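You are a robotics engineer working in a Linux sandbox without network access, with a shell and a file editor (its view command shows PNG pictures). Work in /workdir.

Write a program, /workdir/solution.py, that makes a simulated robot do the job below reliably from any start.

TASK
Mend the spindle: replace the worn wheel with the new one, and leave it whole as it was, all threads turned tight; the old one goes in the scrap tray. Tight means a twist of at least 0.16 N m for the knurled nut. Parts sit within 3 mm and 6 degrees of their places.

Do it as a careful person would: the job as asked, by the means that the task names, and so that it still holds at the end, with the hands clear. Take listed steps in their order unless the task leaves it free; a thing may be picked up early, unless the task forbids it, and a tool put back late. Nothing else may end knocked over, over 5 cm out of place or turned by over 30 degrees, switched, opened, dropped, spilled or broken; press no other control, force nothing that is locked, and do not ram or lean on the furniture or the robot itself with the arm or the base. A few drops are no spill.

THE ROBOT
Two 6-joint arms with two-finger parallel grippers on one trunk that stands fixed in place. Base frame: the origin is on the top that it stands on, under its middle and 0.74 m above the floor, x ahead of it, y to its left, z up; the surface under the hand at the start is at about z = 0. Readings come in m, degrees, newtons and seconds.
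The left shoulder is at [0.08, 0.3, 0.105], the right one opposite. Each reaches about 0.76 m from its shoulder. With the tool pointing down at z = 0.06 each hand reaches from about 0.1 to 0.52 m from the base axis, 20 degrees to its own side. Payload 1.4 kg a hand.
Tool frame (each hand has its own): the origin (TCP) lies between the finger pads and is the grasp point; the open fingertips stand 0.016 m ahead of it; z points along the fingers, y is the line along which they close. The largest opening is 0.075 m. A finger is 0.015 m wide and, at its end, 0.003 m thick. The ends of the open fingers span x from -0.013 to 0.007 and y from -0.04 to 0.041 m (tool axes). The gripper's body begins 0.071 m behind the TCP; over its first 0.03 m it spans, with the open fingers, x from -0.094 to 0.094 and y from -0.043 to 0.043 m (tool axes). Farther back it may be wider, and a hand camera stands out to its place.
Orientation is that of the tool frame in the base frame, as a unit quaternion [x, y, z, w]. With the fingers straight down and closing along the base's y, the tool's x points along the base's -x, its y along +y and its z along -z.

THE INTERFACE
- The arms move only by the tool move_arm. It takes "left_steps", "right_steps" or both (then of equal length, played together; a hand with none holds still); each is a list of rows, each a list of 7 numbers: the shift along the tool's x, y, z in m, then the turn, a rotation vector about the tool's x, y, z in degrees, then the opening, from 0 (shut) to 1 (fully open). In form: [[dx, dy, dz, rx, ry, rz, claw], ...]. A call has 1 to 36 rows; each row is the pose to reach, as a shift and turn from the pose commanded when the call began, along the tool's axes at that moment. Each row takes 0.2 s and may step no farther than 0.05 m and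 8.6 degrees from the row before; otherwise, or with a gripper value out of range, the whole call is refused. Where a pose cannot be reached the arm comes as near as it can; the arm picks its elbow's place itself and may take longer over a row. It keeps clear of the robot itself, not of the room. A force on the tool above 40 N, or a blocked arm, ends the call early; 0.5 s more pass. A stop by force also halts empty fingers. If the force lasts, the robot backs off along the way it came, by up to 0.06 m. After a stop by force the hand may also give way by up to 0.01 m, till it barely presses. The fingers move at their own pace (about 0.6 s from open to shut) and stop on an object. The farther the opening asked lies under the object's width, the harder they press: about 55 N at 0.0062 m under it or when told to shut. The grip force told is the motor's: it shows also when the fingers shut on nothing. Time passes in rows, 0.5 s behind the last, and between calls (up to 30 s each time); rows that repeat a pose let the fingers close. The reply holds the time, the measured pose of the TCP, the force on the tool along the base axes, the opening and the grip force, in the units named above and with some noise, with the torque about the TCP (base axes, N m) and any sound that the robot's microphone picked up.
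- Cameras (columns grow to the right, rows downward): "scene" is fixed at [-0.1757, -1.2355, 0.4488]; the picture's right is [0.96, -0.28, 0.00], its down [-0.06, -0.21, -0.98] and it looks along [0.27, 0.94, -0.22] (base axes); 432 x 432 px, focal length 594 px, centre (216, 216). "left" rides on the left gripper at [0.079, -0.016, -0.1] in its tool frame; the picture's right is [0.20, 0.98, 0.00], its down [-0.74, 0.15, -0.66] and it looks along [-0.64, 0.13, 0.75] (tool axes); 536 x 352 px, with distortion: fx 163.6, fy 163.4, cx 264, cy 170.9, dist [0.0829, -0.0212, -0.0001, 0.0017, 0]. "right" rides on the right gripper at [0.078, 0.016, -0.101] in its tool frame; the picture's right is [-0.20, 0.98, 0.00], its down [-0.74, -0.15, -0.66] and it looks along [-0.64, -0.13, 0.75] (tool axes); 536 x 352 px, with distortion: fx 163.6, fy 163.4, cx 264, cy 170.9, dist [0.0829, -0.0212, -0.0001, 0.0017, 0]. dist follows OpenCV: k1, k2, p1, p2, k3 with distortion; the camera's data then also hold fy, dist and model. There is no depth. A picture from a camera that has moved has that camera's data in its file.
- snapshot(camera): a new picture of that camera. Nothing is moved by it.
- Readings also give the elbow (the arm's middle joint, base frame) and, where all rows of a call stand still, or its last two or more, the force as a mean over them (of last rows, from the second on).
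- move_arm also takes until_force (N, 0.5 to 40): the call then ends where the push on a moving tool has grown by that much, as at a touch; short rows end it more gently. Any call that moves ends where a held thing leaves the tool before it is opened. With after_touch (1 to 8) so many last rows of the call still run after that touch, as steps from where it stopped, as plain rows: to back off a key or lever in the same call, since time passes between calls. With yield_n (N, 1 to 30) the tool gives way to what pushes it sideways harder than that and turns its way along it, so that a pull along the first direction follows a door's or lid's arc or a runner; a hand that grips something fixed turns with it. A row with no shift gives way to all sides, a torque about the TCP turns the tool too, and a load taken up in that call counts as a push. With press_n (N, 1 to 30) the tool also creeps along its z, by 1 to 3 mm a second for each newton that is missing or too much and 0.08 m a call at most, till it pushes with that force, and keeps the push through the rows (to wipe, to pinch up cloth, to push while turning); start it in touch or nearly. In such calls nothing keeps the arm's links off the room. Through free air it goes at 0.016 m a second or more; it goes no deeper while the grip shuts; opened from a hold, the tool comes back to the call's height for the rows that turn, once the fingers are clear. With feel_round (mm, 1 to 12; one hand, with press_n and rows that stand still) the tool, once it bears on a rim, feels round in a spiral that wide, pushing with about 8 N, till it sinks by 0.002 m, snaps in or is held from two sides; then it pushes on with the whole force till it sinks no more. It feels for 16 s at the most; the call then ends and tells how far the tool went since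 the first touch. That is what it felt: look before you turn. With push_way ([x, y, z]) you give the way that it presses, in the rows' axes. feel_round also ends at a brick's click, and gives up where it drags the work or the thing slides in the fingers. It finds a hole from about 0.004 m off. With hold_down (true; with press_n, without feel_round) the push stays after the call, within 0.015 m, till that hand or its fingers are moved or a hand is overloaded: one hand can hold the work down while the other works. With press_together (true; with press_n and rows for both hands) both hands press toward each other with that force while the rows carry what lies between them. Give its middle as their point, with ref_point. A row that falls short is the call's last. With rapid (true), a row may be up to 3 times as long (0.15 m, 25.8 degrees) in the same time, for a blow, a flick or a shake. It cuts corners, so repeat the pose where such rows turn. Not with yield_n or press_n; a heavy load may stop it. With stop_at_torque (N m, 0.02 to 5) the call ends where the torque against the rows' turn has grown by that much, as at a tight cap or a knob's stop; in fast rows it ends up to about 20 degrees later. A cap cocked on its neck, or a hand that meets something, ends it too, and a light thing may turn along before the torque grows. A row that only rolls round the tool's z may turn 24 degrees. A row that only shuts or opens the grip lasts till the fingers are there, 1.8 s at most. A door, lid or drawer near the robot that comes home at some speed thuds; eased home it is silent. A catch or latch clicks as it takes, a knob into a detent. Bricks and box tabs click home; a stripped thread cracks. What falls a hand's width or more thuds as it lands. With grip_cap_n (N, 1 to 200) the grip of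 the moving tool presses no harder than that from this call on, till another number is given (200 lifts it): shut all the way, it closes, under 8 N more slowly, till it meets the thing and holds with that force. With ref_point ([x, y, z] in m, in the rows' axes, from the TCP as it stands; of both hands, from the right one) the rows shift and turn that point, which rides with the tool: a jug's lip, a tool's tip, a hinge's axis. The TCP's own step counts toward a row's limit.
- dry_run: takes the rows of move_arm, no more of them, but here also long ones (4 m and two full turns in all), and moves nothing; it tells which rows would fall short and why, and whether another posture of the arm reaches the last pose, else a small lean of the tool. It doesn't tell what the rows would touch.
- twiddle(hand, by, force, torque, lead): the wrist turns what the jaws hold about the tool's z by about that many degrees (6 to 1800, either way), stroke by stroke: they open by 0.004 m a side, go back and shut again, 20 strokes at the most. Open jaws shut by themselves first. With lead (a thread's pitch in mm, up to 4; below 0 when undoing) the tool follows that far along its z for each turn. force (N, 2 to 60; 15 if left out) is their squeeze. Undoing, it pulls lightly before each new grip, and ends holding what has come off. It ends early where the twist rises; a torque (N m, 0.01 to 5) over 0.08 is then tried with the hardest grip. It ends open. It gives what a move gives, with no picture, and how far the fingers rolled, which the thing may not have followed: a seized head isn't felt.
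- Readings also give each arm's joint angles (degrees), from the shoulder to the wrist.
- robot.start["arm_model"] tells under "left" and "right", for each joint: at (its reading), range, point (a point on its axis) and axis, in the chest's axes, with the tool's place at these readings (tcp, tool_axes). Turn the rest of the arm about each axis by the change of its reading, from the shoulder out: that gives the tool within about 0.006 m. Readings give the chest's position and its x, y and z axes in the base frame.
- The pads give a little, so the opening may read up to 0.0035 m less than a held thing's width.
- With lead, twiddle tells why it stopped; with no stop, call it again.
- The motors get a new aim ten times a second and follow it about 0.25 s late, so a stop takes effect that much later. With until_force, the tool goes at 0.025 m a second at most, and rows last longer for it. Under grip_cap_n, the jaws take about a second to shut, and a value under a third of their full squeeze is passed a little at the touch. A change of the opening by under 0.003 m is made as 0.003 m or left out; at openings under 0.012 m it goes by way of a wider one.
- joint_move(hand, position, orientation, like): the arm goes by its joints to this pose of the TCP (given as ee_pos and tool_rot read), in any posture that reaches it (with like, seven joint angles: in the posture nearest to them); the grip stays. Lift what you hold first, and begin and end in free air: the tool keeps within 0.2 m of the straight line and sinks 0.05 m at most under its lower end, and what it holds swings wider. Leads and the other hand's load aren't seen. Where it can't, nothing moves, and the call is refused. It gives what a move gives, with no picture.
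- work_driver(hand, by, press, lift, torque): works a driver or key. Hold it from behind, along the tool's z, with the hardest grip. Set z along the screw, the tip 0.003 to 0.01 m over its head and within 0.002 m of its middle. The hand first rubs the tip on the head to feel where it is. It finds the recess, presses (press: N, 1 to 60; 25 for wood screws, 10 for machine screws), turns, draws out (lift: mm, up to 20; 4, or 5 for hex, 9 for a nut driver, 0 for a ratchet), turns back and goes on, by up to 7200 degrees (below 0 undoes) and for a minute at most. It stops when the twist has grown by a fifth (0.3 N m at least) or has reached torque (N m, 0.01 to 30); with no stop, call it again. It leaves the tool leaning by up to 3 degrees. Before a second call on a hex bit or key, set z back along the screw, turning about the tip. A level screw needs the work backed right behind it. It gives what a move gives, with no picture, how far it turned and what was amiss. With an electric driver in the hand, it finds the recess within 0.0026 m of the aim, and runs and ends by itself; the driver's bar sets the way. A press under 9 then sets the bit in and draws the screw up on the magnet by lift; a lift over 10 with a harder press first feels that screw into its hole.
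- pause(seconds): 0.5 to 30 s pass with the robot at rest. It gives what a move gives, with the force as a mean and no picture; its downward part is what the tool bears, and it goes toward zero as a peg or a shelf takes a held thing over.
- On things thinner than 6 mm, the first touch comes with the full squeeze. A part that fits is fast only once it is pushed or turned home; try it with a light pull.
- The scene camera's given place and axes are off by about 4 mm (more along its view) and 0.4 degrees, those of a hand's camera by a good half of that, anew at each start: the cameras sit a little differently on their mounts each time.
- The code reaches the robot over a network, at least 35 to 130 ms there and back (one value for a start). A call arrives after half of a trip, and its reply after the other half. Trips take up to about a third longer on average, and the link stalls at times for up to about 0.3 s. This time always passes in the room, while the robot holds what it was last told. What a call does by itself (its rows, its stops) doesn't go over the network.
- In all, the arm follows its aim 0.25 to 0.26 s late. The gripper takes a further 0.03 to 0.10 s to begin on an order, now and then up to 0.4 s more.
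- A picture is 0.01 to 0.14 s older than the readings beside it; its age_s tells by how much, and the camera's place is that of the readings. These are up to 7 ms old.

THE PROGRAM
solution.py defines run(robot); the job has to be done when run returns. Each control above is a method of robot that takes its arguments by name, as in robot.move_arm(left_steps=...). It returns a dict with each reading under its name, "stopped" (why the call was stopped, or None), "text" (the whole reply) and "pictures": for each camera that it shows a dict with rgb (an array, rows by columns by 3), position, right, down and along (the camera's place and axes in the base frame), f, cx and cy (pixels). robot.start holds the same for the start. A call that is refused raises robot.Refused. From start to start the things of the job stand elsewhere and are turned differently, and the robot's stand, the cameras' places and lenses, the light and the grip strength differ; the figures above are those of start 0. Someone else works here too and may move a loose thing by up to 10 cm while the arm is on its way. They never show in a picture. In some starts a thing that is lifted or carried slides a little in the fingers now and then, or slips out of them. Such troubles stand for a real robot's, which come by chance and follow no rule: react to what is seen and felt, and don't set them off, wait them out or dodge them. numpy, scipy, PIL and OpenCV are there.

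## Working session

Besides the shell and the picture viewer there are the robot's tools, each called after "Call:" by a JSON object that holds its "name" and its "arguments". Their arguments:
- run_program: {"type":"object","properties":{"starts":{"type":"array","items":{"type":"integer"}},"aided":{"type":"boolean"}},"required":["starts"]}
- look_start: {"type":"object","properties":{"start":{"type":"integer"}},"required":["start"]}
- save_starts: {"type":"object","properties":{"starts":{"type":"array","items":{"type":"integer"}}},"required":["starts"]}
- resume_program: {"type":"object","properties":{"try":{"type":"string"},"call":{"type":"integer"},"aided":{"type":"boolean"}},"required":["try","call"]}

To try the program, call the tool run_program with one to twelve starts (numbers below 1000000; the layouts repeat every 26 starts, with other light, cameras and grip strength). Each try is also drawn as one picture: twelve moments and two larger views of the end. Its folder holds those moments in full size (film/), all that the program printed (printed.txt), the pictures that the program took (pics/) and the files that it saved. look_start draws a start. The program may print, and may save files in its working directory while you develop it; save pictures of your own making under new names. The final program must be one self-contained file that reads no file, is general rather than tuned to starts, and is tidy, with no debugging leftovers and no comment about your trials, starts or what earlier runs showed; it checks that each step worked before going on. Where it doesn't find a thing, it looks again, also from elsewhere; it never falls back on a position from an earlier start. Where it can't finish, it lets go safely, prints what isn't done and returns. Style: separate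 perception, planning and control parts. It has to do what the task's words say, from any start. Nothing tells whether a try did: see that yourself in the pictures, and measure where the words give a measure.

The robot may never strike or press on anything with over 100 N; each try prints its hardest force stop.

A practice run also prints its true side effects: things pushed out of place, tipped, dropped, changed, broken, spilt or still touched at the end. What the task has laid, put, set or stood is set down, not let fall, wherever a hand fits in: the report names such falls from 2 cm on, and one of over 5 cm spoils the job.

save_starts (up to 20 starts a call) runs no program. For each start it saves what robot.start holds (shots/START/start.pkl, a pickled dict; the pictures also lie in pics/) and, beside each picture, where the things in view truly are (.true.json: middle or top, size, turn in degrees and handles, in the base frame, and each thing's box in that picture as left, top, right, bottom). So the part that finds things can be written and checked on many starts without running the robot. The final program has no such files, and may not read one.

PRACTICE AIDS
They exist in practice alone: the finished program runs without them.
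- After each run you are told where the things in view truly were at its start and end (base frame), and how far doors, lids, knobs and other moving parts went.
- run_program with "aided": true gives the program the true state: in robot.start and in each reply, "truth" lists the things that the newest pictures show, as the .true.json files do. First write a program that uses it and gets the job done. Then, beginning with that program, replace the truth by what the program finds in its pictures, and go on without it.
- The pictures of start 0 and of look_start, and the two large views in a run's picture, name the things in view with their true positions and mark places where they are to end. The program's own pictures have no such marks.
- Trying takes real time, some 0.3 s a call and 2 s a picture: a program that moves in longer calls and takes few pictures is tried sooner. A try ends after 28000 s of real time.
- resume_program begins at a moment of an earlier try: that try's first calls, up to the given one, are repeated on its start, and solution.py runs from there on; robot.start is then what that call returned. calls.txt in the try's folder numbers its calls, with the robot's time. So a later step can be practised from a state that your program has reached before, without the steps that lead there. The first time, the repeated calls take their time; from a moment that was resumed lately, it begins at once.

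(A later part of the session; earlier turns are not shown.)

```bash
cd /workdir && cat src/p3_vision.py src/p4_find.py
```

```text
# ======================================================================================
# Perception
# ======================================================================================

# Colour classes: the middle and half width of the hue, then the ranges of saturation and value.
COLOURS = {
    "table": (160, 28, 0.33, 2.0, 0.04, 2.0),
    "housing": (200, 75, -1.0, 0.34, 0.12, 2.0),
    "orange": (22, 11, 0.55, 2.0, 0.12, 2.0),
    "red": (0, 13, 0.42, 2.0, 0.10, 2.0),
    "yellow": (52, 11, 0.50, 2.0, 0.15, 2.0),
    "brass": (78, 48, 0.42, 2.0, 0.10, 2.0),
    "steel": (0, 999, -1.0, 0.33, 0.20, 2.0),
    "mirror": (130, 70, -1.0, 0.42, 0.12, 2.0),
    "paper": (0, 999, -1.0, 0.30, 0.36, 2.0),
    "dark": (0, 999, -1.0, 0.36, -1.0, 0.33),
    "hole": (0, 999, -1.0, 2.0, -1.0, 0.20),
}
# A grey also ends where it gets lighter (1) or darker (-1).
GREYS = {"steel": (1, -1), "dark": (1,)}
TABLE_RGB = np.array([0.145, 0.33, 0.268])


def within(value, low, high, softness):
    return np.clip(0.5 + np.minimum(value - low, high - value) / softness, 0, 1)


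def colour_share(hsv, name):
    hue, width, s_low, s_high, v_low, v_high = COLOURS[name]
    return (within(wrap(hsv[..., 0] - hue), -width, width, 6) * within(hsv[..., 1], s_low, s_high, 0.12)
            * within(hsv[..., 2], v_low, v_high, 0.06))


class Picture:
    """A camera picture with its lens and its given place, colour-balanced on the table top."""

    def __init__(self, data):
        self.raw = np.asarray(data["rgb"], np.float32) / 255
        self.size = np.array(self.raw.shape[1::-1])
        self.focal = np.array([data["f"], data.get("fy", data["f"])])
        self.centre = np.array([data["cx"], data["cy"]])
        self.dist = np.array(data.get("dist", np.zeros(5)), float)
        axes = Rotation.from_matrix(np.column_stack([data["right"], data["down"], data["along"]]))
        self.given = pose(data["position"], axes.as_matrix())
        self.shares = {}

    @cached_property
    def rgb(self):
        table = colour_share(cv2.cvtColor(self.raw, cv2.COLOR_RGB2HSV), "table") > 0.9
        if table.sum() < 2000:
            return self.raw
        gain = TABLE_RGB / np.median(self.raw[table], axis=0)
        return self.raw * np.float32(np.clip(gain / gain[1], 0.92, 1.08) * np.clip(gain[1], 0.75, 1.35))

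    @cached_property
    def hsv(self):
        return cv2.cvtColor(cv2.GaussianBlur(self.rgb, (0, 0), 0.7), cv2.COLOR_RGB2HSV)

    def share(self, colour):
        """How far each pixel has that colour, from 0 to 1."""
        if colour not in self.shares:
            self.shares[colour] = np.float32(colour_share(self.hsv, colour))
        return self.shares[colour]

    def project(self, points):
        """Pixels of points in the camera's frame; far outside the picture for those out of sight."""
        k1, k2, p1, p2, k3 = self.dist
        depth = np.maximum(points[..., 2], 1e-6)
        x, y = points[..., 0] / depth, points[..., 1] / depth
        r = x * x + y * y
        gain = 1 + r * (k1 + r * (k2 + r * k3))
        flat = np.stack([x * gain + 2 * p1 * x * y + p2 * (r + 2 * x * x),
                         y * gain + 2 * p2 * x * y + p1 * (r + 2 * y * y)], axis=-1)
        return np.where((r < 4)[..., None], flat * self.focal + self.centre, -999.0)

    def rays(self, pixels):
        flat = (np.reshape(pixels, (-1, 1, 2)) - self.centre) / self.focal
        flat = cv2.undistortPointsIter(flat, np.eye(3), self.dist, None, None, (cv2.TERM_CRITERIA_COUNT, 20, 0))
        return unit(np.column_stack([flat[:, 0], np.ones(len(flat))]))

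    def shows(self, pixels, margin=0):
        return np.all((pixels >= margin) & (pixels <= self.size - 1 - margin), axis=-1)


def sample(image, pixels):
    return cv2.remap(image, np.float32(pixels), None, cv2.INTER_LINEAR, borderMode=cv2.BORDER_REPLICATE)


# Visible edge samples of a model; an empty colour marks an edge with the same colour on both sides.
Outline = namedtuple("Outline", "points tangents normals colours weights")
# A thing's pose in the camera's frame, the share of its outline that was met, and in how many samples.
Fit = namedtuple("Fit", "seen support count")


def outline(picture, solids, seen, screens=()):
    """The edges of the solids that show at the pose `seen`. Screens are (solids, pose) that may hide them."""
    eye = inverse(seen)[:3, 3]
    spacing = 2.0 * np.linalg.norm(eye - 0.3 * eye[2] * EZ) / picture.focal[0]
    rows = [solid.edges(eye, spacing) for solid in solids]
    owner = np.repeat(np.arange(len(solids)), [len(r) for r in rows])
    points, tangents, face_a, face_b = np.concatenate(rows).transpose(1, 0, 2)
    view = unit(eye - points)
    facing = np.sort([dot(face_a, view), dot(face_b, view)], axis=0)
    crease = facing[0] > 0
    normals = unit(np.cross(tangents, view))
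    normals *= np.where(dot(normals, face_a + face_b) < 0, -1, 1)[:, None]
    fillet = np.array([solid.fillet for solid in solids])[owner, None]
    points = points + fillet * np.where(crease[:, None], unit(face_a + face_b), normals)

    reach = np.linalg.norm(points - eye, axis=1)
    beside = 1.6 * reach / picture.focal[0]
    colours = np.array([solid.colour for solid in solids])
    keep = (facing[1] > 0) & picture.shows(picture.project(apply(seen, points)), 3)
    for side in (-1, 1):
        rays = unit(points + side * beside[:, None] * normals - eye)
        hits = np.array([solid.hit(eye, rays) for solid in solids])
        own = np.flatnonzero(crease | (side < 0))
        hits[owner[own], own] = np.where(hits[owner[own], own] < reach[own] - 0.03, 0, reach[own])
        keep &= hits.min(0) > reach - 3 * beside
        for screen, screen_seen in screens:
            into = inverse(screen_seen) @ seen
            for solid in screen:
                keep &= solid.hit(apply(into, eye), rays @ into[:3, :3].T) > reach
    plain = crease | (np.isfinite(hits.min(0)) & (colours[hits.argmin(0)] == colours[owner]))
    weights = np.array([solid.trust for solid in solids])[owner] * np.where(plain, 0.15, 1.0)
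    keep &= weights > 0
    return Outline(points[keep], tangents[keep], normals[keep], np.where(plain, "", colours[owner])[keep],
                   weights[keep])


class EdgeScan:
    """Picture profiles across an outline, and how the outline moves with the thing's pose."""

    STEP = 0.5

    def __init__(self, picture, edges, seen, pivot, reach):
        def pixels_of(points):
            return picture.project(apply(seen, points))

        self.picture, self.edges = picture, edges
        self.pixels = pixels_of(edges.points)
        slopes = np.stack([pixels_of(edges.points + 1e-5 * axis) - self.pixels for axis in np.eye(3)], axis=2) / 1e-5
        self.along = unit(dot(slopes, edges.tangents[:, None]))
        across = self.along[:, ::-1] * [1, -1]
        self.across = across * np.sign(dot(across, dot(slopes, edges.normals[:, None])))[:, None]
        by_shift = np.einsum("ni,nij->nj", self.across, slopes)
        self.jacobian = np.hstack([by_shift, np.radians(np.cross(edges.points - pivot, by_shift))])
        self.offsets = np.arange(-reach, reach + 0.01, self.STEP)

    def profiles(self, image, rows=slice(None)):
        line = self.pixels[rows, None] + self.offsets[:, None] * self.across[rows, None]
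        return sum(sample(image, line + shift * self.along[rows, None]) for shift in (-1, 0, 1)) / 3

    def colour_steps(self):
        """For each sample and offset: how clearly the edge's colour ends there."""
        steps = np.zeros((len(self.pixels), len(self.offsets)))
        for colour in set(self.edges.colours) - {""}:
            rows = self.edges.colours == colour
            share = self.profiles(self.picture.share(colour), rows)
            steps[rows, 4:-4] = np.maximum(share[:, :-8] - share[:, 8:], 0)
            if colour in GREYS:
                light = np.log(self.profiles(self.picture.rgb, rows).mean(2) + 0.1)
                rise = np.max([sign * (light[:, 7:-1] - light[:, 1:-7]) for sign in GREYS[colour]], axis=0)
                steps[rows, 4:-4] = np.maximum(steps[rows, 4:-4], share[:, :-8] * np.clip(3 * rise - 0.2, 0, 0.9))
        return steps

    def nearest_edges(self, window):
        """The offset of the best picture edge at each sample, and how far it is believed."""
        rgb = self.profiles(self.picture.rgb)
        slope = gaussian_filter1d(rgb, 1.3, axis=1, order=1, mode="nearest") / self.STEP
        coloured = self.edges.colours != ""
        shade = unit(rgb[:, np.abs(self.offsets + 2.5) < 0.6].mean(1))[:, None] * coloured[:, None, None]
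        strength = np.linalg.norm(slope - 0.65 * dot(slope, shade)[..., None] * shade, axis=2)
        belief = np.where(coloured[:, None], np.clip(2.5 * self.colour_steps() - 0.25, 0, 1), 1)
        belief = belief * np.clip(strength / 0.015 - 0.4, 0, 1)
        peak = (strength >= maximum_filter1d(strength, 3, axis=1)) & (np.abs(self.offsets) <= 2 * window)
        best = np.argmax(peak * belief * np.sqrt(strength) * np.exp(-0.5 * (self.offsets / window) ** 2), axis=1)
        rows = np.arange(len(best))
        before, at, after = (strength[rows, best + k] for k in (-1, 0, 1))
        fine = np.clip(0.5 * (after - before) / np.maximum(2 * at - before - after, 1e-9), -1, 1)
        return self.offsets[best] + fine * self.STEP, (peak * belief)[rows, best]


def coarse_search(scan, doubt):
    """The change of pose, within about `doubt`, that best lays the outline on the colour borders."""
    rows = np.flatnonzero(scan.edges.colours != "")
    rows = rows[::max(1, len(rows) // 150)]
    steps, jacobian = scan.colour_steps()[rows] * scan.edges.weights[rows, None], scan.jacobian[rows] * doubt
    random = np.random.default_rng(0)
    mean, cover = np.zeros(6), np.eye(6)
    for blur in (4, 3, 2, 1.5, 1, 0.7):
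        soft = gaussian_filter1d(steps, blur / scan.STEP, axis=1, mode="constant") * np.hypot(1, 0.6 * blur)
        soft[:, [0, -1]] = 0
        tries = mean + random.standard_normal((1200, 6)) @ np.linalg.cholesky(cover).T
        column = np.rint((tries @ jacobian.T - scan.offsets[0]) / scan.STEP).astype(int)
        score = soft[np.arange(len(rows)), np.clip(column, 0, soft.shape[1] - 1)].mean(1) - 0.004 * dot(tries, tries)
        best = tries[np.argsort(score)[-50:]]
        mean, cover = best[-15:].mean(0), 1.3 * np.cov(best.T) + 1e-4 * np.eye(6)
    return mean * doubt


def fit_outline(picture, edges_at, guess, doubt, pivot):
    """Fit a pose to the picture. `doubt` is the guess's spread: three shifts and three turns about the pivot."""
    doubt, pivot, seen = np.asarray(doubt, float), np.asarray(pivot, float), guess
    for window in (None, 2.0, 1.5, 1.0, 0.8, 0.8):
        edges = edges_at(seen)
        coloured = edges.colours != ""
        if coloured.sum() < 8:
            return Fit(guess, 0.0, 0)
        scan = EdgeScan(picture, edges, seen, pivot, 7 if window else 40)
        if window is None:
            change = coarse_search(scan, doubt)
        else:
            offsets, belief = scan.nearest_edges(window)
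            so_far = inverse(guess) @ seen
            so_far = np.concatenate([apply(so_far, pivot) - pivot, turn_of(so_far)])
            change = np.zeros(6)
            for _ in range(4):
                miss = offsets - scan.jacobian @ change
                weighted = scan.jacobian.T * (belief * edges.weights / (1 + (2 * miss / window) ** 2) / 0.6 ** 2)
                change = np.linalg.solve(weighted @ scan.jacobian + np.diag(doubt ** -2),
                                         weighted @ offsets - so_far / doubt ** 2)
        seen = seen @ motion(change[:3], change[3:], pivot)
    met = (belief > 0.3) & (np.abs(miss) < 0.8)
    return Fit(seen, np.average(met[coloured], weights=edges.weights[coloured]), int(met[coloured].sum()))


def fit_model(picture, solids, guess, doubt, pivot=(0, 0, 0), screens=()):
    return fit_outline(picture, lambda seen: outline(picture, solids, seen, screens), guess, doubt, pivot)


def mesh(*ranges):
    return np.stack(np.meshgrid(*ranges, indexing="ij"), axis=-1)


CELL = 0.01
TABLE = mesh(np.arange(-0.1, 0.6, CELL), np.arange(-0.75, 0.75, CELL), [0.0])[:, :, 0]

# A thing's pose on the table and in the camera's frame, and how well its outline was met.
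Sighting = namedtuple("Sighting", "place seen support count")


class View:
    """A picture with the camera's pose and the screens, (solids, pose to the camera), that hide parts of it."""

    def __init__(self, picture, camera, screens=()):
        self.picture, self.camera, self.screens = picture, camera, list(screens)

    def behind(self, things):
        """This view with further screens, given as (solids, place)."""
        return View(self.picture, self.camera,
                    self.screens + [(solids, inverse(self.camera) @ place) for solids, place in things])

    def pixels(self, points):
        return self.picture.project(apply(inverse(self.camera), points))

    def share(self, colour, points):
        pixels = np.rint(self.pixels(points)).astype(int)
        column, row = np.moveaxis(np.clip(pixels, 0, self.picture.size - 1), -1, 0)
        return self.picture.share(colour)[row, column] * self.picture.shows(pixels)

    def sees(self, points):
        """Which points are in the picture and behind no screen."""
        local = apply(inverse(self.camera), points).reshape(-1, 3)
        open_to_view = self.picture.shows(self.picture.project(local), 1)
        for solids, seen in self.screens:
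            eye, rays = inverse(seen)[:3, 3], unit(local) @ seen[:3, :3]
            for solid in solids:
                open_to_view &= solid.hit(eye, rays) > np.linalg.norm(local, axis=1)
        return open_to_view.reshape(points.shape[:-1])


def hand_view(picture, tool, mount, opening):
    return View(picture, tool @ mount, [(gripper_solids(opening), inverse(mount))])


def patches(view, mark, floor, region):
    """The spots in the region where the view shows the mark's colour in about the mark's size, best first."""
    spots = (TABLE[region][:, None] + mesh([0, CELL / 2], [0, CELL / 2], [floor + mark.height]).reshape(-1, 3))
    spots = spots.reshape(-1, 3)
    ring = mark.radius * radial(np.arange(0, 360, 45))
    inner = view.share(mark.colour, spots[:, None] + 0.7 * ring).mean(1)
    spots, inner = spots[inner > 0.3], inner[inner > 0.3]
    score = (inner - 0.7 * view.share(mark.colour, spots[:, None] + 1.6 * ring).mean(1)) * view.sees(spots)
    found = []
    while len(found) < 3 and len(spots) and score.max() > 0.25:
        found.append(spots[score.argmax()])
        score[np.linalg.norm(spots - found[-1], axis=1) < 1.8 * mark.radius] = 0
    return found


def sight(view, thing, guess, shift, tilt=1.0):
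    """Fit an upright thing whose place is known to about `shift`."""
    pivot, seen = thing.mark.height * EZ, inverse(view.camera) @ guess
    for scale in (1.0, 0.4):
        doubt = [scale * shift] * 3 + [tilt, tilt, scale * 10 if len(thing.mark.yaws) > 1 else 0.01]
        seen, support, count = fit_model(view.picture, thing.solids, seen, doubt, pivot, view.screens)
        if not 0.2 < support < 0.8:
            break
    # The known height tells the distance better than the size does, unless the thing is very near.
    mark = apply(view.camera @ seen, pivot)
    ray = mark - view.camera[:3, 3]
    mark += ray * (guess[2, 3] + pivot[2] - mark[2]) / ray[2] * (0.4 if np.linalg.norm(ray) < 0.22 else 1.0)
    return Sighting(standing(mark, yaw_of(view.camera @ seen), mark[2] - pivot[2]), seen, support, count)


def search(view, thing, region, floor=0.0, tilt=1.0):
    """All sightings of an upright thing in a region of the table, best first."""
    found = []
    for spot in patches(view, thing.mark, floor, region):
        shift = 0.003 + 0.12 * thing.mark.radius + 0.006 * tilt * np.linalg.norm(spot - view.camera[:3, 3])
        tries = [sight(view, thing, standing(spot, yaw, floor), shift, tilt) for yaw in thing.mark.yaws]
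        found.append(max(tries, key=merit))
        if merit(found[-1]) > 90:
            break
    return sorted((s for s in found if convincing(s, thing)), key=merit, reverse=True)


def convincing(sighting, thing):
    return sighting.support > 0.58 and sighting.count >= (60 if len(thing.mark.yaws) > 1 else 20)


def merit(sighting):
    return sighting.support ** 2 * sighting.count


def around(point, radius):
    return np.linalg.norm(TABLE[..., :2] - point[:2], axis=-1) < radius


def bare_table(view):
    """The cells where the view shows the table top itself."""
    near = np.linalg.norm(TABLE - view.camera[:3, 3], axis=-1) < 2.6 * view.camera[2, 3]
    return near & (view.share("table", TABLE) > 0.5)


def covered_table(view, region):
    """The cells of a region where the view shows something other than the table top."""
    return region & binary_erosion(view.sees(TABLE), np.ones((3, 3))) & (view.share("table", TABLE) < 0.2)


def is_gone(view, thing, place):
    """Whether the view shows the table where most of the thing's mark should be."""
    ring = apply(place, 0.7 * thing.mark.radius * radial(np.arange(0, 360, 30)) + thing.mark.height * EZ)
    near = np.linalg.norm(ring[0] - view.camera[:3, 3]) < 0.4
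    return near and np.mean(view.sees(ring) * view.share("table", ring)) > (0.25 if thing is TRAY else 0.7)


def find_leaflet(views, x, y):
    """The place of a leaflet that stands about there, by the borders of its sheet; or None."""
    foot = np.outer(np.linspace(-0.95, 0.95, 16), LEAFLET_HALF * EY)
    side = np.outer(np.linspace(0.05, 0.95, 8), LEAFLET_TOP) + LEAFLET_HALF * EY
    border = np.vstack([foot, side, side * [1, -1, 1]])
    inward = np.repeat([unit(LEAFLET_TOP), -EY, EY], [16, 8, 8], axis=0)
    best, reach = np.array([x, y, 0.0]), np.array([0.18, 0.24, 28.0])
    for gap, counts in ((0.014, (29, 21, 17)), (0.008, (11, 11, 11)), (0.004, (11, 11, 11))):
        tries = best + reach * mesh(*(np.linspace(-1, 1, count) for count in counts)).reshape(-1, 3)
        inner, outer = (np.einsum("nij,kj->nki", turn(np.outer(tries[:, 2], EZ)), border + sign * gap * inward)
                        + tries[:, None] * [1, 1, 0] for sign in (1, -1))
        met = np.max([view.share("paper", inner) * view.share("table", outer) for view in views], axis=0)
        best, reach = tries[met.sum(1).argmax()], np.array([1.5, 3, 400]) * gap
    return standing(best, best[2]) if met.sum(1).max() > 11 else None


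def find_leaflets(views, spindle):
    """The leaflet behind the spindle and those of the work places beside it."""
    x, y = spindle[0, 3] + 0.2, spindle[1, 3]
    middle = find_leaflet(views, x, y)
    y = y if middle is None else middle[1, 3]
    beside = [find_leaflet(views, x, y + side * 3.1 * LEAFLET_HALF) for side in (-1, 1)]
    return [place for place in [middle] + beside if place is not None]


def find_mount(pictures, given):
    """A hand camera's pose on the tool, by the outline of the open fingers."""
    starts, ends, sides = (np.repeat(np.array(column, float), 16, axis=0) for column in zip(*FINGER_EDGES))
    points = (starts + np.tile(np.linspace(0, 1, 16), len(FINGER_EDGES))[:, None] * (ends - starts)) / 1000
    edges = Outline(points, unit(ends - starts), np.outer(sides, EY), np.full(len(sides), "dark"), np.ones(len(sides)))
    fits = [fit_outline(picture, lambda seen: edges, inverse(given), [0.003] * 3 + [0.25] * 3, given[:3, 3])
            for picture in pictures]
    changes = [inverse(fit.seen @ given) for fit in fits if fit.support > 0.4] or [pose()]
    return given @ pose(np.median(changes, axis=0)[:3, 3], turn(np.median(list(map(turn_of, changes)), axis=0)))


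def find_bearings(shots, arm, mount):
    """For the shots (picture, joint readings) that show the whole spindle: the readings and the tool's pose to it."""
    views = [hand_view(picture, arm.tool(readings), mount, FULL_OPENING) for picture, readings in shots]
    views_by_promise = sorted(views, key=lambda view: -view.picture.share(SPINDLE.mark.colour).sum())
    first = next((found[0] for view in views_by_promise
                  if (found := search(view, SPINDLE, around(np.zeros(2), 0.6), tilt=3)) and found[0].support > 0.66), None)
    sightings = [sight(view, SPINDLE, first.place, 0.01, tilt=3) for view in views if first]
    return [(readings, inverse(mount @ sighting.seen))
            for (_, readings), sighting in zip(shots, sightings) if sighting.support > 0.66 and sighting.count > 80]


def find_spindle_again(view, spindle, stack, tool):
    """The spindle's pose in the camera's frame, or None."""
    for shift, angle in ((0.003, 1.2), (0.009, 3.0)):
        fit = fit_model(view.picture, spindle_solids(stack), inverse(view.camera) @ spindle, [shift] * 3 + [angle] * 3,
                        apply(inverse(spindle), tool[:3, 3]), view.screens)
        note("    spindle", round(fit.support, 2), fit.count)  #dbg
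        if fit.support > 0.5 and fit.count > 45:
            return fit.seen
    return None


def find_in_hand(view, part, mount, held):
    """The pose in the tool's frame of a part that may have slid or swung in the fingers, or None."""
    def fit_from(start, shift, angle):
        doubt = [shift] * 3 + [angle] * 3 if part is GUARD else [shift, shift / 3, shift, angle / 3, angle, 0.01]
        return fit_model(view.picture, part.solids, start, doubt, pivot, view.screens)

    guess, pivot, axis = inverse(mount) @ held, apply(inverse(held), PAD), held[1, :3]
    # The tilt of a small part hardly shows, so it is kept unless the part has clearly swung.
    give, lead = (1.0, 1.1) if part.radius > 0.02 else (0.1, 1.8)
    best = fit_from(guess, 0.001, give)
    kept = best  #dbg
    distance, angle = apart(guess, best.seen)
    if best.support < 0.75 or distance > 0.002:
        slid = fit_from(fit_from(guess, 0.005, give).seen, 0.002, give)
        best = slid if merit(slid) > 1.1 * merit(best) else best
    if best.support < 0.66 or angle > 2:
        starts = [guess @ motion(0, swing * axis, pivot) for swing in (0, -12, 12, -24, 24)]
        swung = max((fit_from(fit_from(start, 0.005, 5.0).seen, 0.002, 3.0) for start in starts), key=merit)
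        best = swung if merit(swung) > lead * merit(best) else best
    note("    in hand", [(round(f.support, 2), f.count) for f in (kept, best)[:1 + (best is not kept)]])  #dbg
    return mount @ best.seen if best.support > 0.5 else None


def find_on_spindle(view, part, spindle, heights):
    """The pose in the spindle's frame of a part that sits on it at about one of the heights, or None."""
    view = view.behind([(HOUSING[3:5], spindle)])
    fits = [fit_model(view.picture, part.solids, inverse(view.camera) @ raised(spindle, height),
                      [0.0003, 0.0003, 0.003, 1.0, 1.0, 2.0], screens=view.screens) for height in heights]
    best = max(fits, key=merit)
    place = inverse(spindle) @ view.camera @ best.seen
    note("    on spindle", part.name, round(best.support, 2), best.count, fmt(place), tru(part.name))  #dbg
    return place if best.support > 0.4 and np.linalg.norm(place[:2, 3]) < 0.003 else None
```

```bash
cd /workdir && cat src/p5_plan.py
```

```text
# ======================================================================================
# Planning
# ======================================================================================

TOOL_DOWN = np.diag([-1.0, 1.0, -1.0])
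WORK_RADIUS = 0.48
YAWS = np.arange(-180, 180, 10.0)
SPARE_TILTS = (8, 0, -10, -20, -30, 35, 42)
# The height of a part's foot when it is clear of the shaft, and how far over a part or the tray the hand waits.
CLEAR = SHAFT_TOP + 0.014
HOVER = 0.04
TRAY_HOVER = 0.055
# Postures that a way may pass: the reach from the arm's base, the height and the tilt of the tool.
STOPOVERS = ((0.2, 0.13, 10), (0.16, 0.2, 14), (0.2, 0.21, 20), (0.3, 0.08, 18), (0.3, 0.16, 20), (0.28, 0.23, 25),
             (0.17, 0.27, 31), (0.22, 0.29, 35), (0.33, 0.31, 42))


def tool_axes(yaw, tilt):
    """The fingers point down and lean by `tilt` toward the heading `yaw`; the camera is behind them."""
    return turn(yaw * EZ) @ turn(-tilt * EY) @ TOOL_DOWN


def grasp_on(part, yaw, tilt):
    """The tool's pose in a part's frame."""
    axes = tool_axes(yaw, tilt)
    return pose(part.pad * EZ - axes @ PAD, axes)


class Arm:
    """Kinematics of one arm. Its joints: heading, shoulder, elbow, wrist pitch, wrist yaw, roll."""

    SHOULDER_OUT, UPPER, FORE, WRIST = 0.02, 0.264, np.array([0.245, 0.0, 0.06]), 0.074
    TOOL = pose((0.166, 0, -0.044), turn(90 * EY))

    def __init__(self, model, chest):
        self.base = np.add(chest, [*model["point"][0][:2], model["point"][1][2]])
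        ranges = np.delete(np.array(model["range"], float), 2, axis=0)
        ranges[0] = np.abs(ranges[0]).min() * np.array([-1, 1])
        ranges[4] -= 90
        self.low, self.high = ranges.T

    def heading_to(self, point):
        return heading(point - self.base)

    def distance_to(self, point):
        return np.linalg.norm((point - self.base)[..., :2], axis=-1)

    def joints(self, tool):
        """The joint angles for a tool pose, or None if the arm is too short."""
        wrist = tool @ inverse(self.TOOL)
        azimuth = self.heading_to(wrist[:3, 3])
        pitch, yaw, roll = Rotation.from_matrix(turn(-azimuth * EZ) @ wrist[:3, :3]).as_euler("YZX", degrees=True)
        out = self.distance_to(wrist[:3, 3]) - self.SHOULDER_OUT - self.WRIST * np.cos(np.radians(pitch))
        up = wrist[2, 3] - self.base[2] + self.WRIST * np.sin(np.radians(pitch))
        span, fore = np.hypot(out, up), np.linalg.norm(self.FORE)
        if not 0.05 < span < self.UPPER + fore:
            return None
        at_shoulder = np.arccos((self.UPPER ** 2 + span ** 2 - fore ** 2) / (2 * self.UPPER * span))
        at_elbow = np.arccos((self.UPPER ** 2 + fore ** 2 - span ** 2) / (2 * self.UPPER * fore))
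        shoulder = np.degrees(np.arctan2(out, up) - at_shoulder)
        elbow = np.degrees(np.pi - at_elbow + np.arctan2(self.FORE[2], self.FORE[0]))
        return np.array([azimuth, shoulder, elbow, pitch + 90 - shoulder - elbow, yaw, roll])

    def slack(self, joints):
        """How far the nearest joint is from its limit, or the elbow from being stretched."""
        return min(np.min(joints - self.low), np.min(self.high - joints), (joints[2] - 22) / 4)

    def chain(self, joints):
        """For rows of joint angles: the tool poses, and balls that cover the links from the wrist back."""
        def about(axis, angles):
            return turn(np.outer(angles, axis))

        q = np.atleast_2d(joints).T
        upper = about(EZ, q[0]) @ about(EY, q[1])
        fore = upper @ about(EY, q[2] - 90)
        link = fore @ about(EY, q[3])
        shoulder = self.base + self.SHOULDER_OUT * radial(q[0])
        elbow = shoulder + self.UPPER * upper[..., 2]
        knuckle = elbow + fore @ self.FORE
        wrist = np.tile(np.eye(4), (len(knuckle), 1, 1))
        wrist[:, :3, 3] = knuckle + self.WRIST * link[..., 0]
        wrist[:, :3, :3] = link @ about(EZ, q[4]) @ about(EX, q[5])
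        centres = [wrist[:, :3, 3] + 0.05 * link[..., 2]]
        centres += [knuckle + s * (elbow - knuckle) for s in np.arange(5) / 5]
        centres += [elbow + s * (shoulder - elbow) for s in np.arange(7) / 6]
        balls = np.stack(centres, axis=1)
        return wrist @ self.TOOL, np.concatenate([balls, np.full((*balls.shape[:2], 1), 0.042)], axis=2)

    def tool(self, joints):
        return self.chain(joints)[0][0]

    def posture(self, azimuth, reach, height, tilt):
        return self.joints(pose((self.base + reach * radial(azimuth)) * [1, 1, 0] + height * EZ,
                                tool_axes(azimuth, tilt)))

    def balls(self, joints, on_tool):
        """For rows of joint angles: the balls that ride on the tool, and those of the links."""
        tools, links = self.chain(joints)
        moved = np.tile(on_tool, (len(tools), 1, 1))
        moved[..., :3] = np.einsum("nij,kj->nki", tools[:, :3, :3], on_tool[:, :3]) + tools[:, None, :3, 3]
        return moved, links


def calibrate(arm, bearings):
    """Where the spindle stands in an arm's own terms, and how far its joints are from their readings.

    A bearing is a pair of joint readings and the tool's pose in the spindle's frame.
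    """
    joints, tools = map(np.array, zip(*bearings))

    def misses(x):
        miss = arm.chain(joints + [0, *x[4:]])[0] - standing(x, x[3], x[2]) @ tools
        return np.concatenate([miss[:, :3, 3].ravel() / 0.002, miss[:, :3, :3].ravel() / 0.012,
                               x[4:] / [2, 2, 2, 3, 3], [x[2] / 0.005]])

    first = arm.tool(joints[0]) @ inverse(tools[0])
    x = least_squares(misses, [*first[:2, 3], 0, yaw_of(first), 0, 0, 0, 0, 0], loss="soft_l1", x_scale="jac").x
    return standing(x, x[3], x[2]), x[4:]


def outside(excess):
    """The signed distance from a box-like shape, given how far a point exceeds it along each axis."""
    return np.linalg.norm(np.maximum(excess, 0), axis=-1) + np.minimum(excess.max(-1), 0)


def from_post(points, foot, radius, top):
    across = np.linalg.norm(points[..., :2] - foot[:2], axis=-1)
    return outside(np.stack([across - radius, points[..., 2] - top], axis=-1))


def from_solid(points, solid):
    if isinstance(solid, Box):
        return outside(np.abs(points - solid.centre) - solid.half)
    return np.maximum(from_post(points, solid.centre, solid.radius, solid.high), -points[..., 2])


def from_balls(points, balls):
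    return np.min(np.linalg.norm(points[..., None, :] - balls[..., None, :, :3], axis=-1) - balls[..., None, :, 3], -1)


def from_trunk(points):
    """The trunk is a round foot with a mast that leans back."""
    mast = unit(np.array([-0.3, 0.0, 1.0]))
    off_mast = np.linalg.norm(np.cross(points - 0.06 * EZ, mast), axis=-1) - 0.03
    return np.minimum(from_post(points, np.zeros(2), 0.052, 0.08), off_mast)


class Bench:
    """What is known of the things on the table.

    By name, `stack` holds the parts on the spindle with their heights, `loose` the other things with their places,
    and `lost` the points near which things have to be looked for again.
    """

    def __init__(self):
        self.arms = []
        self.spindle = None
        self.leaflets = []
        self.bare = np.zeros(TABLE.shape[:2], bool)
        self.stack = {part.name: (part, part.seat) for part in STACK}
        self.loose = {}
        self.lost = {}

    def place_of(self, thing):
        if thing.name in self.stack:
            return raised(self.spindle, self.stack[thing.name][1])
        return self.loose.get(thing.name, (thing, None))[1]

    def forget(self, thing):
        for entries in (self.stack, self.loose, self.lost):
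            entries.pop(thing.name, None)

    def without(self, thing):
        twin = copy(self)
        twin.stack, twin.loose, twin.lost = dict(self.stack), dict(self.loose), dict(self.lost)
        twin.forget(thing)
        return twin

    def enter(self, thing, place):
        self.forget(thing)
        self.loose[thing.name] = (thing, place)

    def enter_on_spindle(self, part, height):
        self.forget(part)
        self.stack[part.name] = (part, height)

    def from_shaft(self, place):
        return np.linalg.norm((place - self.spindle)[:2, 3])

    def things(self, skip=None):
        """(solids, place) of all that may hide the thing `skip`."""
        return ([(spindle_solids(self.stack.values()), self.spindle)] + [(LEAFLET, place) for place in self.leaflets]
                + [(thing.solids, place) for thing, place in self.loose.values() if thing not in (skip, TRAY)])

    def distance(self, points, skip=()):
        """How far points are from the nearest thing, other than the table and the things named in `skip`."""
        gaps = [from_trunk(points)] + [from_post(points, arm.base, 0.042, 0.12) for arm in self.arms]
        planes = LEAFLET[0].planes
        gaps += [np.max(apply(inverse(place), points) @ planes[:, :3].T + planes[:, 3], -1) for place in self.leaflets]
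        things = [(thing.solids, place) for thing, place in self.loose.values() if thing.name not in skip]
        if self.spindle is not None:
            stack = [entry for name, entry in self.stack.items() if name not in skip]
            things.append((spindle_solids(stack), self.spindle))
        for solids, place in things:
            local = apply(inverse(place), points)
            gaps += [from_solid(local, solid) for solid in solids]
        return np.min(gaps, axis=0)


def shortest_route(nodes, is_free):
    """The shortest free chain of the given joint angles from the first to the second, or None."""
    cost = np.linalg.norm((nodes[:, None] - nodes) * [1, 1.5, 1.5, 0.7, 0.7, 0.4], axis=2) + 8
    free = set()
    for _ in range(500):
        length, onward = dijkstra(cost, indices=1, return_predecessors=True)
        if np.isinf(length[0]):
            break
        route = [0]
        while route[-1] != 1:
            route.append(onward[route[-1]])
        for a, b in zip(route, route[1:]):
            if (a, b) not in free and not is_free(joint_steps(nodes[a], nodes[b], 2.5)):
                cost[a, b] = cost[b, a] = np.inf
                break
            free.add((a, b))
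        else:
            return nodes[route]
    return None


def plan_route(hand, start, goal):
    """Joint angles between which the arm goes from the start to the goal, clear of everything; or None."""
    arm, on_tool = hand.arm, hand.tool_balls(loaded=True)
    ends = hand.clearance([start, goal], on_tool)
    stops = [arm.joints(raised(arm.tool(end), lift)) for end in (start, goal) for lift in (0.03, 0.06, 0.1, 0.15)]
    for middle in np.linspace(start, goal, 6):
        for reach, height, tilt in STOPOVERS:
            stops.append(arm.posture(middle[0], reach, height, tilt))
            stops.append(np.concatenate([stops[-1][:4], middle[4:]]))
    stops = np.unique(np.round([joints for joints in stops if hand.slack(joints) > 1.5]), axis=0)
    for margin in (0.025, 0.015, 0.007):
        def clear(path):
            eased = [gap - 0.002 + max(0.04 * margin, -0.1 * gap) * np.abs(path - end).max(1)
                     for gap, end in zip(ends, (start, goal))]
            return hand.clearance(path, on_tool) >= np.minimum(margin, np.minimum(*eased))

        route = shortest_route(np.vstack([start, goal, stops[clear(stops)]]), lambda path: clear(path).all())
        if route is not None:
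            note("  route", hand.side, len(route), margin, ends.round(3), goal.round())  #dbg
            return route
    return None


def joint_steps(a, b, step):
    return np.linspace(a, b, int(np.abs(b - a).max() / step) + 2)[1:]


def ease(hand, part, grasp, place, yaws, rise):
    """For each yaw of a part at a place: how well the hand gets there from `rise` over it; -inf if it doesn't."""
    scores = np.full(len(yaws), -np.inf)
    on_tool = hand.tool_balls(part.gap)
    skip = (part.name, TRAY.name) if lies_in_tray(hand.bench, place) else (part.name,)
    for k, yaw in enumerate(yaws):
        tool = standing(place[:3, 3], yaw, place[2, 3]) @ grasp
        path = [hand.arm.joints(raised(tool, lift)) for lift in np.linspace(0, rise, 3)]
        slack = min(map(hand.slack, path))
        if slack > 2.5 and all(np.abs(path[0] - joints).max() > 8 for joints in hand.barred):
            gap = hand.clearance(path, on_tool, skip, floor=-0.03).min()
            if gap > -0.003:
                scores[k] = np.interp(gap, [-0.003, 0.005, 0.02], [-1, 0.3, 1]) + min(slack, 8) / 20
                scores[k] -= abs(path[0][5]) / 200
    return scores


def rise_over(bench, place):
    """How far over a place a part has to be lifted before it travels."""
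    if bench.from_shaft(place) < 0.005:
        return CLEAR - place[2, 3]
    return TRAY_HOVER if lies_in_tray(bench, place) else HOVER


def landings(hand, goal):
    """The places at the goal where the hand can put the part that it holds, as (score, place); best first."""
    bench, part, found = hand.bench, hand.part, []
    if goal == "spindle":
        tilt = -np.degrees(np.arcsin(hand.held[0, 2]))
        places = [raised(bench.spindle, part.seat)] if min(part.tilts) - 7 < tilt < max(part.tilts) + 7 else []
    elif goal == "tray":
        places = [bench.place_of(TRAY) @ pose((x, 0, TRAY_FLOOR)) for x in (0, -0.025, 0.025)]
    else:
        places = parking_spots(hand, bench, part)
    for rank, place in enumerate(places):
        yaws = np.array([yaw_of(place)]) if part is GUARD and goal == "spindle" else YAWS
        scores = ease(hand, part, inverse(hand.held), place, yaws, rise_over(bench, place))
        if part is GUARD:
            # Best it faces the arm as it does on the spindle.
            swing = hand.arm.heading_to(place[:3, 3]) - hand.arm.heading_to(bench.spindle[:3, 3])
            scores -= np.abs(wrap(yaws - yaw_of(bench.spindle) - swing)) / 100
        if np.isfinite(scores.max()):
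            found.append((scores.max() - 0.1 * rank, standing(place[:3, 3], yaws[scores.argmax()], place[2, 3])))
    return sorted(found, key=lambda landing: -landing[0])


def plan_landing(hand, start, goal):
    """The best place at the goal to which the held part can be carried from the joint angles `start`, or None."""
    for _, place in landings(hand, goal):
        over = hand.solve(raised(place, rise_over(hand.bench, place)) @ inverse(hand.held))
        if plan_route(hand, start, over) is not None:
            return place
    return None


def plan_grasp(hands, bench, part, goal):
    """The hand and the tool's pose with which a part is best taken in order to bring it to the goal, or None.

    A part that lies awkwardly is taken in whatever way will do, to be put down in a better place first.
    """
    tilts = part.tilts if part.name in bench.stack else part.tilts + SPARE_TILTS
    return (best_grasp(hands, bench, part, goal, part.tilts, least=0.4)
            or best_grasp(hands, bench, part, "table", tilts, least=-9))


def best_grasp(hands, bench, part, goal, tilts, least):
    place, plans = bench.place_of(part), []
    rise = rise_over(bench, place)
    for hand in hands:
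        for rank, tilt in enumerate(tilts):
            grasp = grasp_on(part, 0, tilt)
            scores = ease(hand, part, grasp, place, YAWS, max(rise, HOVER))
            scores[scores < least] = -np.inf
            if part is GUARD and goal == "spindle":
                scores += ease(hand, part, grasp, raised(bench.spindle, part.seat),
                               YAWS + yaw_of(bench.spindle) - yaw_of(place), CLEAR - part.seat)
            tool = standing(place[:3, 3], YAWS[scores.argmax()], place[2, 3]) @ grasp
            score = scores.max() - 0.1 * min(rank, 3) - hand.arm.distance_to(bench.spindle[:3, 3])
            if goal != "table" and np.isfinite(score):
                score += max((there for there, _ in landings(hand.holding(part, tool, place), goal)), default=-np.inf)
            if np.isfinite(score):
                plans.append((score, hand, tool))
    for _, hand, tool in sorted(plans, key=lambda plan: -plan[0]):
        lifted = hand.solve(raised(tool, rise))
        if (plan_route(hand, hand.joints, lifted) is not None
                and plan_landing(hand.holding(part, tool, place), lifted, goal) is not None):
            return hand, tool
    return None


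def parking_spots(hand, bench, part):
    """Places on the bare table with room round them, within easy reach and near the spindle; best first."""
    room = distance_transform_edt(bench.bare) * CELL - part.radius
    gap = bench.distance(TABLE + 0.01 * EZ) - part.radius
    score = (np.minimum(room, 0.05) + np.interp(gap, (0, 0.07, 0.14), (0, 0.07, 0.095))
             - 0.5 * np.maximum(np.abs(hand.arm.distance_to(TABLE) - 0.315) - 0.065, 0)
             - (0.02 if part is GUARD else 0.08) * np.linalg.norm(TABLE - bench.spindle[:3, 3], axis=-1))
    score[(room < 0.012) | (gap < 0.025) | ~around(bench.spindle[:3, 3], WORK_RADIUS - 0.05)] = -np.inf
    spots = []
    while len(spots) < 8 and np.isfinite(score.max()):
        spots.append(standing(TABLE.reshape(-1, 3)[score.argmax()]))
        score[around(spots[-1][:3, 3], 0.04)] = -np.inf
    return spots


def stroke_yaws(hand, bench):
    """The tool's yaws, in rising order, through which the hand can turn the nut in one stroke."""
    yaws = hand.arm.heading_to(bench.spindle[:3, 3]) + np.linspace(-60, 60, 17)
    free = np.isfinite(ease(hand, NUT, grasp_on(NUT, 0, NUT.tilts[0]), raised(bench.spindle, NUT.seat), yaws, 0.018))
    runs = np.split(np.flatnonzero(free), np.flatnonzero(np.diff(np.flatnonzero(free)) > 1) + 1)
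    return yaws[max(runs, key=len)]


def lies_in_tray(bench, place):
    tray = bench.place_of(TRAY)
    return tray is not None and np.all(np.abs((inverse(tray) @ place)[:2, 3]) < TRAY.solids[0].half[:2])


def floor_at(bench, place):
    """The height of the surface on which a loose part at that place stands."""
    if np.all(np.abs((inverse(bench.spindle) @ place)[:2, 3]) < HOUSING[0].half[:2]):
        return HOUSING_TOP
    return TRAY_FLOOR if lies_in_tray(bench, place) else 0.0
```

```bash
cd /workdir && cat src/p6_hand.py src/dev.py; cat mk.py; ls runs | tail -15; ls runs/013_start18 runs/013_start18/film
```

```text
# ======================================================================================
# Control
# ======================================================================================

# The push at which a move that may meet something is ended, in N.
GENTLE = 20


class Trouble(Exception):
    """A step did not work out."""


class NoWay(Trouble):
    """The arm does not get where it should go."""


class Hand:
    """One arm with its gripper and camera.

    The arm's base and joints are not quite where the robot tells. `told` is the arm in the robot's terms, as are
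    `read` and `aim`; `arm`, `now` and all targets are true, as far as the camera has shown.
    """

    def __init__(self, robot, side, bench):
        self.robot, self.side, self.bench = robot, side, bench
        self.told = Arm(robot.start["arm_model"][side], robot.start["chest position"])
        self.arm = copy(self.told)
        self.reply = robot.start
        self.aim = self.read
        self.offset = self.usual_offset = np.zeros(6)
        self.bearings, self.barred = [], []
        self.opening = FULL_OPENING
        self.mount = inverse(self.read) @ Picture(robot.start["pictures"][side]).given
        self.part = self.held = self.other = None

    @property
    def read(self):
        return pose(self.reply[self.side + "_ee_pos"],
                    Rotation.from_quat(self.reply[self.side + "_tool_rot"]).as_matrix())

    @property
    def width(self):
        return self.reply[self.side + "_width"]

    @property
    def twist(self):
        """The torque on the tool about the upright, in N m."""
        return self.reply[self.side + "_wrist_torque"][2]

    @property
    def joints(self):
        return self.told.joints(self.read) + self.offset

    @property
    def now(self):
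        return self.arm.tool(self.joints)

    @property
    def load(self):
        """The pose of the held part."""
        return self.now @ self.held

    @property
    def outward(self):
        return np.sign(self.arm.base[1])

    @property
    def at_rest(self):
        return self.arm.posture(45 * self.outward, 0.2, 0.23, 20)

    def holding(self, part, tool, place):
        """This hand as it would be after taking a part from its place with the tool in that pose."""
        twin = copy(self)
        twin.bench = self.bench.without(part)
        yaw = yaw_of(place) if part is GUARD else yaw_of(tool) + 180
        twin.part, twin.held = part, inverse(tool) @ standing(place[:3, 3], yaw, place[2, 3])
        return twin

    def solve(self, tool):
        joints = self.arm.joints(tool)
        if joints is None:
            raise NoWay(f"a pose is out of the {self.side} arm's reach")
        return joints

    def look(self):
        picture = Picture(self.robot.snapshot(camera=self.side)["pictures"][self.side])
        return hand_view(picture, self.now, self.mount, self.width)

    def recalibrate(self):
        """Place the arm's base and joints so that they agree with all its bearings on the spindle."""
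        frame, offsets = calibrate(self.told, self.bearings)
        change = self.bench.spindle @ inverse(frame)
        self.arm.base = apply(change, self.told.base)
        self.offset = self.usual_offset = np.array([yaw_of(change), *offsets])

    def anchor(self, seen):
        """Take over where the camera sees the spindle now; this holds until the arm travels."""
        readings, tool = self.told.joints(self.read), inverse(self.mount @ seen)
        self.bearings.append((readings, tool))
        self.recalibrate()
        self.offset = self.solve(self.bench.spindle @ tool) - readings

    def slack(self, joints):
        return -99.0 if joints is None else self.arm.slack(joints - self.offset)

    def tool_balls(self, opening=None, loaded=False):
        if not loaded or self.part is None:
            return gripper_balls(opening or max(self.opening, self.width), self.mount[:3, 3])
        balls, load = self.tool_balls(self.part.width), part_balls(self.part)
        return np.vstack([balls, np.column_stack([apply(self.held, load[:, :3]), load[:, 3]])])

    def clearance(self, joints, on_tool, skip=(), floor=0.0):
        """For rows of joint angles: the smallest gap between this arm and anything else, the other arm resting."""
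        tool, links = self.arm.balls(joints, on_tool)
        other = np.concatenate(self.other.arm.balls(self.other.at_rest, self.other.tool_balls()), axis=1)[0]
        balls = np.concatenate([tool, links[:, :9]], axis=1)
        points = balls[..., :3]
        gaps = np.min([self.bench.distance(points, skip), from_balls(points, other) - 0.02, points[..., 2] - floor], 0)
        # The arm's own shape is well known, so a gap to it counts fourfold.
        own = 4 * (from_balls(tool[..., :3], links[:, 5:]) - tool[..., 3] - 0.012)
        return np.minimum((gaps - balls[..., 3]).min(1), own.min(1))

    def send(self, aims, **options):
        """Move through poses in the robot's terms. False if it stopped short."""
        for first in range(0, len(aims), 36):
            ways = [inverse(self.aim) @ aim for aim in aims[first:first + 36]]
            rows = [[*way[:3, 3].tolist(), *turn_of(way).tolist(), float(self.opening / FULL_OPENING)] for way in ways]
            self.reply = self.robot.move_arm(**{self.side + "_steps": rows}, **options)
            self.aim = aims[first:first + 36][-1]
            distance, angle = apart(self.aim, self.read)
            if self.reply["stopped"] or "out of reach" in self.reply["text"] or distance > 0.03 or angle > 8:
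                note("STOP", self.side, self.reply["stopped"], round(distance, 4), round(angle, 1))  #dbg
                self.aim = self.read
                return False
        return True

    def follow(self, path, rest=0, **options):
        """Move through true joint angles, then stand for `rest` rows. False if it stopped short."""
        path = np.clip(np.array(path) - self.offset, self.arm.low + 0.7, self.arm.high - 0.7)
        aims = [self.aim]
        for aim in self.told.chain(path)[0]:
            aims += between(aims[-1], aim, 0.048, 8.4)
        arrived = self.send(aims[1:] + aims[-1:] * rest, **options)
        if self.part is not None and self.width < self.part.width / 3:
            name, self.part = self.part.name, None
            self.bench.lost[name] = self.load[:3, 3]
            raise Trouble(f"the {name} slipped out of the fingers")
        return arrived

    def move(self, target, speed=0.06, rest=1, **options):
        """Move straight to a pose."""
        return self.follow([self.solve(step) for step in between(self.now, target, speed * 0.2, 6)], rest, **options)

    def creep(self, target):
        """Make a short move, aiming beyond the pose by as much as the joints' friction holds back."""
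        point = PAD if self.part is None else self.held[:3, 3]
        lag = apply(self.aim, point) - apply(self.read, point)
        self.move(pose(0.75 * np.clip(lag, -0.003, 0.003)) @ target, 0.02)

    def settle(self, target):
        for _ in range(3):
            if apart(target, self.now)[0] > 0.0008:
                self.creep(target)

    def travel(self, target):
        """Go to a pose or to joint angles by a way that keeps clear of everything."""
        self.offset = self.usual_offset
        goal = self.solve(target) if np.ndim(target) == 2 else target
        for _ in range(3):
            if np.abs(goal - self.joints).max() < 1.5:
                return
            route = plan_route(self, self.joints, goal)
            if route is None:
                raise NoWay(f"the {self.side} arm finds no free way")
            if self.follow(self.paced(np.concatenate([joint_steps(a, b, 0.5) for a, b in zip(route, route[1:])])), 1):
                return
        raise NoWay(f"the {self.side} arm was stopped on its way")

    def paced(self, path):
        """Thin a dense path out to one entry a row, easing in and out."""
        tools = self.arm.chain(path)[0]
        turns = Rotation.from_matrix(tools[:, :3, :3])
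        steps = np.maximum(np.linalg.norm(np.diff(tools[:, :3, 3], axis=0), axis=1) / 0.03,
                           np.degrees((turns[:-1].inv() * turns[1:]).magnitude()) / 7)
        rows = np.concatenate([[0], np.cumsum(steps)])
        speeds = np.array([0.3, 0.7] + [1] * max(0, int(np.ceil(rows[-1])) - 2) + [0.7, 0.3])
        return path[np.minimum(np.searchsorted(rows, np.cumsum(speeds) / speeds.sum() * rows[-1]), len(path) - 1)]

    def rest(self):
        self.travel(self.at_rest)

    def set_opening(self, opening, **options):
        self.opening = opening
        self.send([self.aim], **options)

    def grip(self, part, force=200):
        """Shut the fingers on a part; open them again if they are not on it."""
        self.set_opening(0.0, grip_cap_n=force)
        if not -0.004 < self.width - part.width < 0.002:
            note("grip width", self.width)  #dbg
            self.set_opening(max(part.gap, min(self.width + 0.006, FULL_OPENING)))
            raise Trouble(f"the fingers missed the {part.name}")

    def touch_down(self, target):
        """Lower the held part, from just over the tool's pose `target`, until it stands."""
        self.move(raised(target, 0.008))
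        for height in np.arange(0.004, -0.02, -0.003):
            if not self.follow([self.solve(raised(target, height))]):
                break
            if self.read[2, 3] - self.aim[2, 3] > 0.0045:
                note("  down", round(height, 3), fmt(self.load), self.reply[self.side + "_wrist_force"])  #dbg
                self.follow([self.solve(raised(target, height + 0.003))])
                return
        raise Trouble(f"the {self.part.name} did not come to stand")

    def let_go(self, part):
        self.part = None
        self.set_opening(part.gap)


import pickle as _pk, time as _tm, traceback as _tb
np.set_printoptions(precision=4, suppress=True, linewidth=200, legacy="1.25")
_LOG, _TXT, _FITS, _ST = [], [], [], {"n": 0, "t": 0, "truth": {}}
def note(*a): _TXT.append(f"[{_ST['n']} {_ST['t']:.0f}s] " + " ".join(str(x) for x in a))
def fmt(T): return f"{(T[:3,3]*1e3).round(1)} z{np.degrees(T[:2,2]).round(1)} yaw {heading(T[:3,0]):.1f}"
def tru(n):
    t = _ST["truth"].get({"guard": "wheel guard", "nut": "knurled nut", "flange": "wheel flange", "tray": "scrap tray"}.get(n, n))
    return f"T{t['centre'][:2]} foot {t['foot_top_z'][0]} yaw {t['yaw']:.0f} tilt {t['tilt']}" if t else ""
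_CK = {}
def checkpoint(j):
    b = j.bench
    _CK[_ST["n"]] = _pk.dumps(dict(start={k: v for k, v in j.hand.robot.start.items() if k not in ("pictures", "truth")}, todo=len(j.to_do), hand=j.hand.side, spindle=b.spindle, leaflets=b.leaflets, bare=b.bare, stack={k: v[1] for k, v in b.stack.items()}, loose={k: v[1] for k, v in b.loose.items()},
        hands=[dict({k: v for k, v in h.__dict__.items() if k not in ("robot", "bench", "told", "arm", "other", "part", "reply")}, base=h.arm.base, part=h.part and h.part.name, reply={k: v for k, v in h.reply.items() if k not in ("pictures", "truth")}) for h in j.hands]))
def restore(robot, blob):
    import base64, zlib
    d = _pk.loads(zlib.decompress(base64.b64decode(blob))); N = {t.name: t for t in (*STACK, NEW_WHEEL, TRAY)}
    pic = dict(rgb=np.zeros((4, 4, 3)), f=1, cx=0, cy=0, right=EX, down=EY, along=EZ, position=EX)
    robot.start = dict(d["start"], pictures=dict(left=pic, right=pic)); j = Job(robot); b = j.bench
    b.spindle, b.leaflets, b.bare = d["spindle"], d["leaflets"], d["bare"]; b.stack = {k: (N[k], v) for k, v in d["stack"].items()}; b.loose = {k: (N[k], v) for k, v in d["loose"].items()}
    for h, s in zip(j.hands, d["hands"]):
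        h.arm.base = s.pop("base"); h.__dict__.update(s); h.part = N.get(s["part"])
        if h.side == d["hand"]: j.hand = h
    j.to_do = j.to_do[len(j.to_do) - d["todo"]:]; j.lookout.survey = lambda: None
    return j
_STD = {h+k for h in ('left_','right_') for k in ('ee_pos','tool_rot','wrist_force','wrist_torque','width','gripper_force','joint angles','elbow','mean force')} | {'text','clock','truth','pictures','chest position','chest axes','stopped','taken','stops so far',"left joints allow a turn about the tool's z of","right joints allow a turn about the tool's z of"}
class _Rec:
    def __init__(s, r):
        s._r = r; s.start = r.start; s.Refused = r.Refused; s._see(r.start); _LOG.append(dict(n=0, name="start", kw={}, r=r.start))
    def _see(s, r):
        for t in r.get("truth", []): _ST["truth"][t["name"]] = t
        for c, p in r.get("pictures", {}).items(): p["id"] = (_ST["n"], c)
    def __getattr__(s, name):
        def call(**kw):
            r = getattr(s._r, name)(**kw); _ST["n"] += 1; _ST["t"] = r.get("clock", _ST["t"]); s._see(r)
            _LOG.append(dict(n=_ST["n"], name=name, kw=kw, r=r))
            ex = [l for l in r["text"].split("\n") if l.split(":")[0] not in _STD]
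            if ex: note("EXTRA", ex)
            return r
        return call
_pi = Picture.__init__
def _pinit(s, d): _pi(s, d); s.id = d.get("id")
Picture.__init__ = _pinit
_VIEWS = []
_hl = Hand.look
def _hlook(h):
    v = _hl(h); b = h.bench
    _VIEWS.append(dict(id=v.picture.id, camera=v.camera, mount=h.mount, width=h.width, part=h.part and h.part.name, held=h.held, spindle=b.spindle, leaflets=b.leaflets, stack={k: x[1] for k, x in b.stack.items()}, loose={k: x[1] for k, x in b.loose.items()}))
    return v
Hand.look = _hlook
_run = run
def run(robot):
    t0 = _tm.time()
    try: _run(_Rec(robot))
    except Exception:
        note(_tb.format_exc()); print(_tb.format_exc()[-400:])
    finally:
        note("real", round(_tm.time() - t0))
        open("notes.txt", "w").write("\n".join(_TXT) + "\n"); _pk.dump(dict(log=_LOG, views=_VIEWS, ck=_CK), open("log.pkl", "wb"))
"""mk.py dev | final | resume RUN START CALL [extra.py]"""
import sys,glob,pickle,base64,zlib
src=''.join(open(f).read() for f in sorted(glob.glob('/workdir/src/p*.py')))
m=sys.argv[1]
if m=='final': out=''.join(l for l in src.splitlines(True) if not l.rstrip().endswith('#dbg'))
else:
    out=src
    if m=='resume':
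        ck=pickle.load(open(glob.glob(f'/workdir/runs/{int(sys.argv[2]):03d}_start{sys.argv[3]}/log.pkl')[0],'rb'))['ck'];print(list(ck))
        out+=f'_BLOB = {base64.b64encode(zlib.compress(ck[int(sys.argv[4])]))!r}\n_Job = Job\n_run0 = run\ndef run(robot):\n    global Job\n    j = restore(robot, _BLOB); Job = lambda r: j\n    _run0(robot)\n'
    for f in sys.argv[2:]:
        if f.endswith('.py'): out+=open(f).read()
    out+=open('/workdir/src/dev.py').read()
compile(out,'s','exec');open('/workdir/solution.py','w').write(out);print(len(out.splitlines()),'lines')
012_start7
012_start8
012_start9
013_start15
013_start17
013_start18
013_start23
013_start24
013_start26
013_start28
013_start38
013_start42
013_start47
013_start51
013_start54
runs/013_start18:
calls.txt
film
film.png
log.pkl
notes.txt
pics
printed.txt
solution.py

runs/013_start18/film:
00_0s.png
01_40s.png
02_80s.png
03_121s.png
04_181s.png
05_252s.png
06_361s.png
07_500s.png
08_632s.png
09_727s.png
10_820s.png
11_872s.png
```

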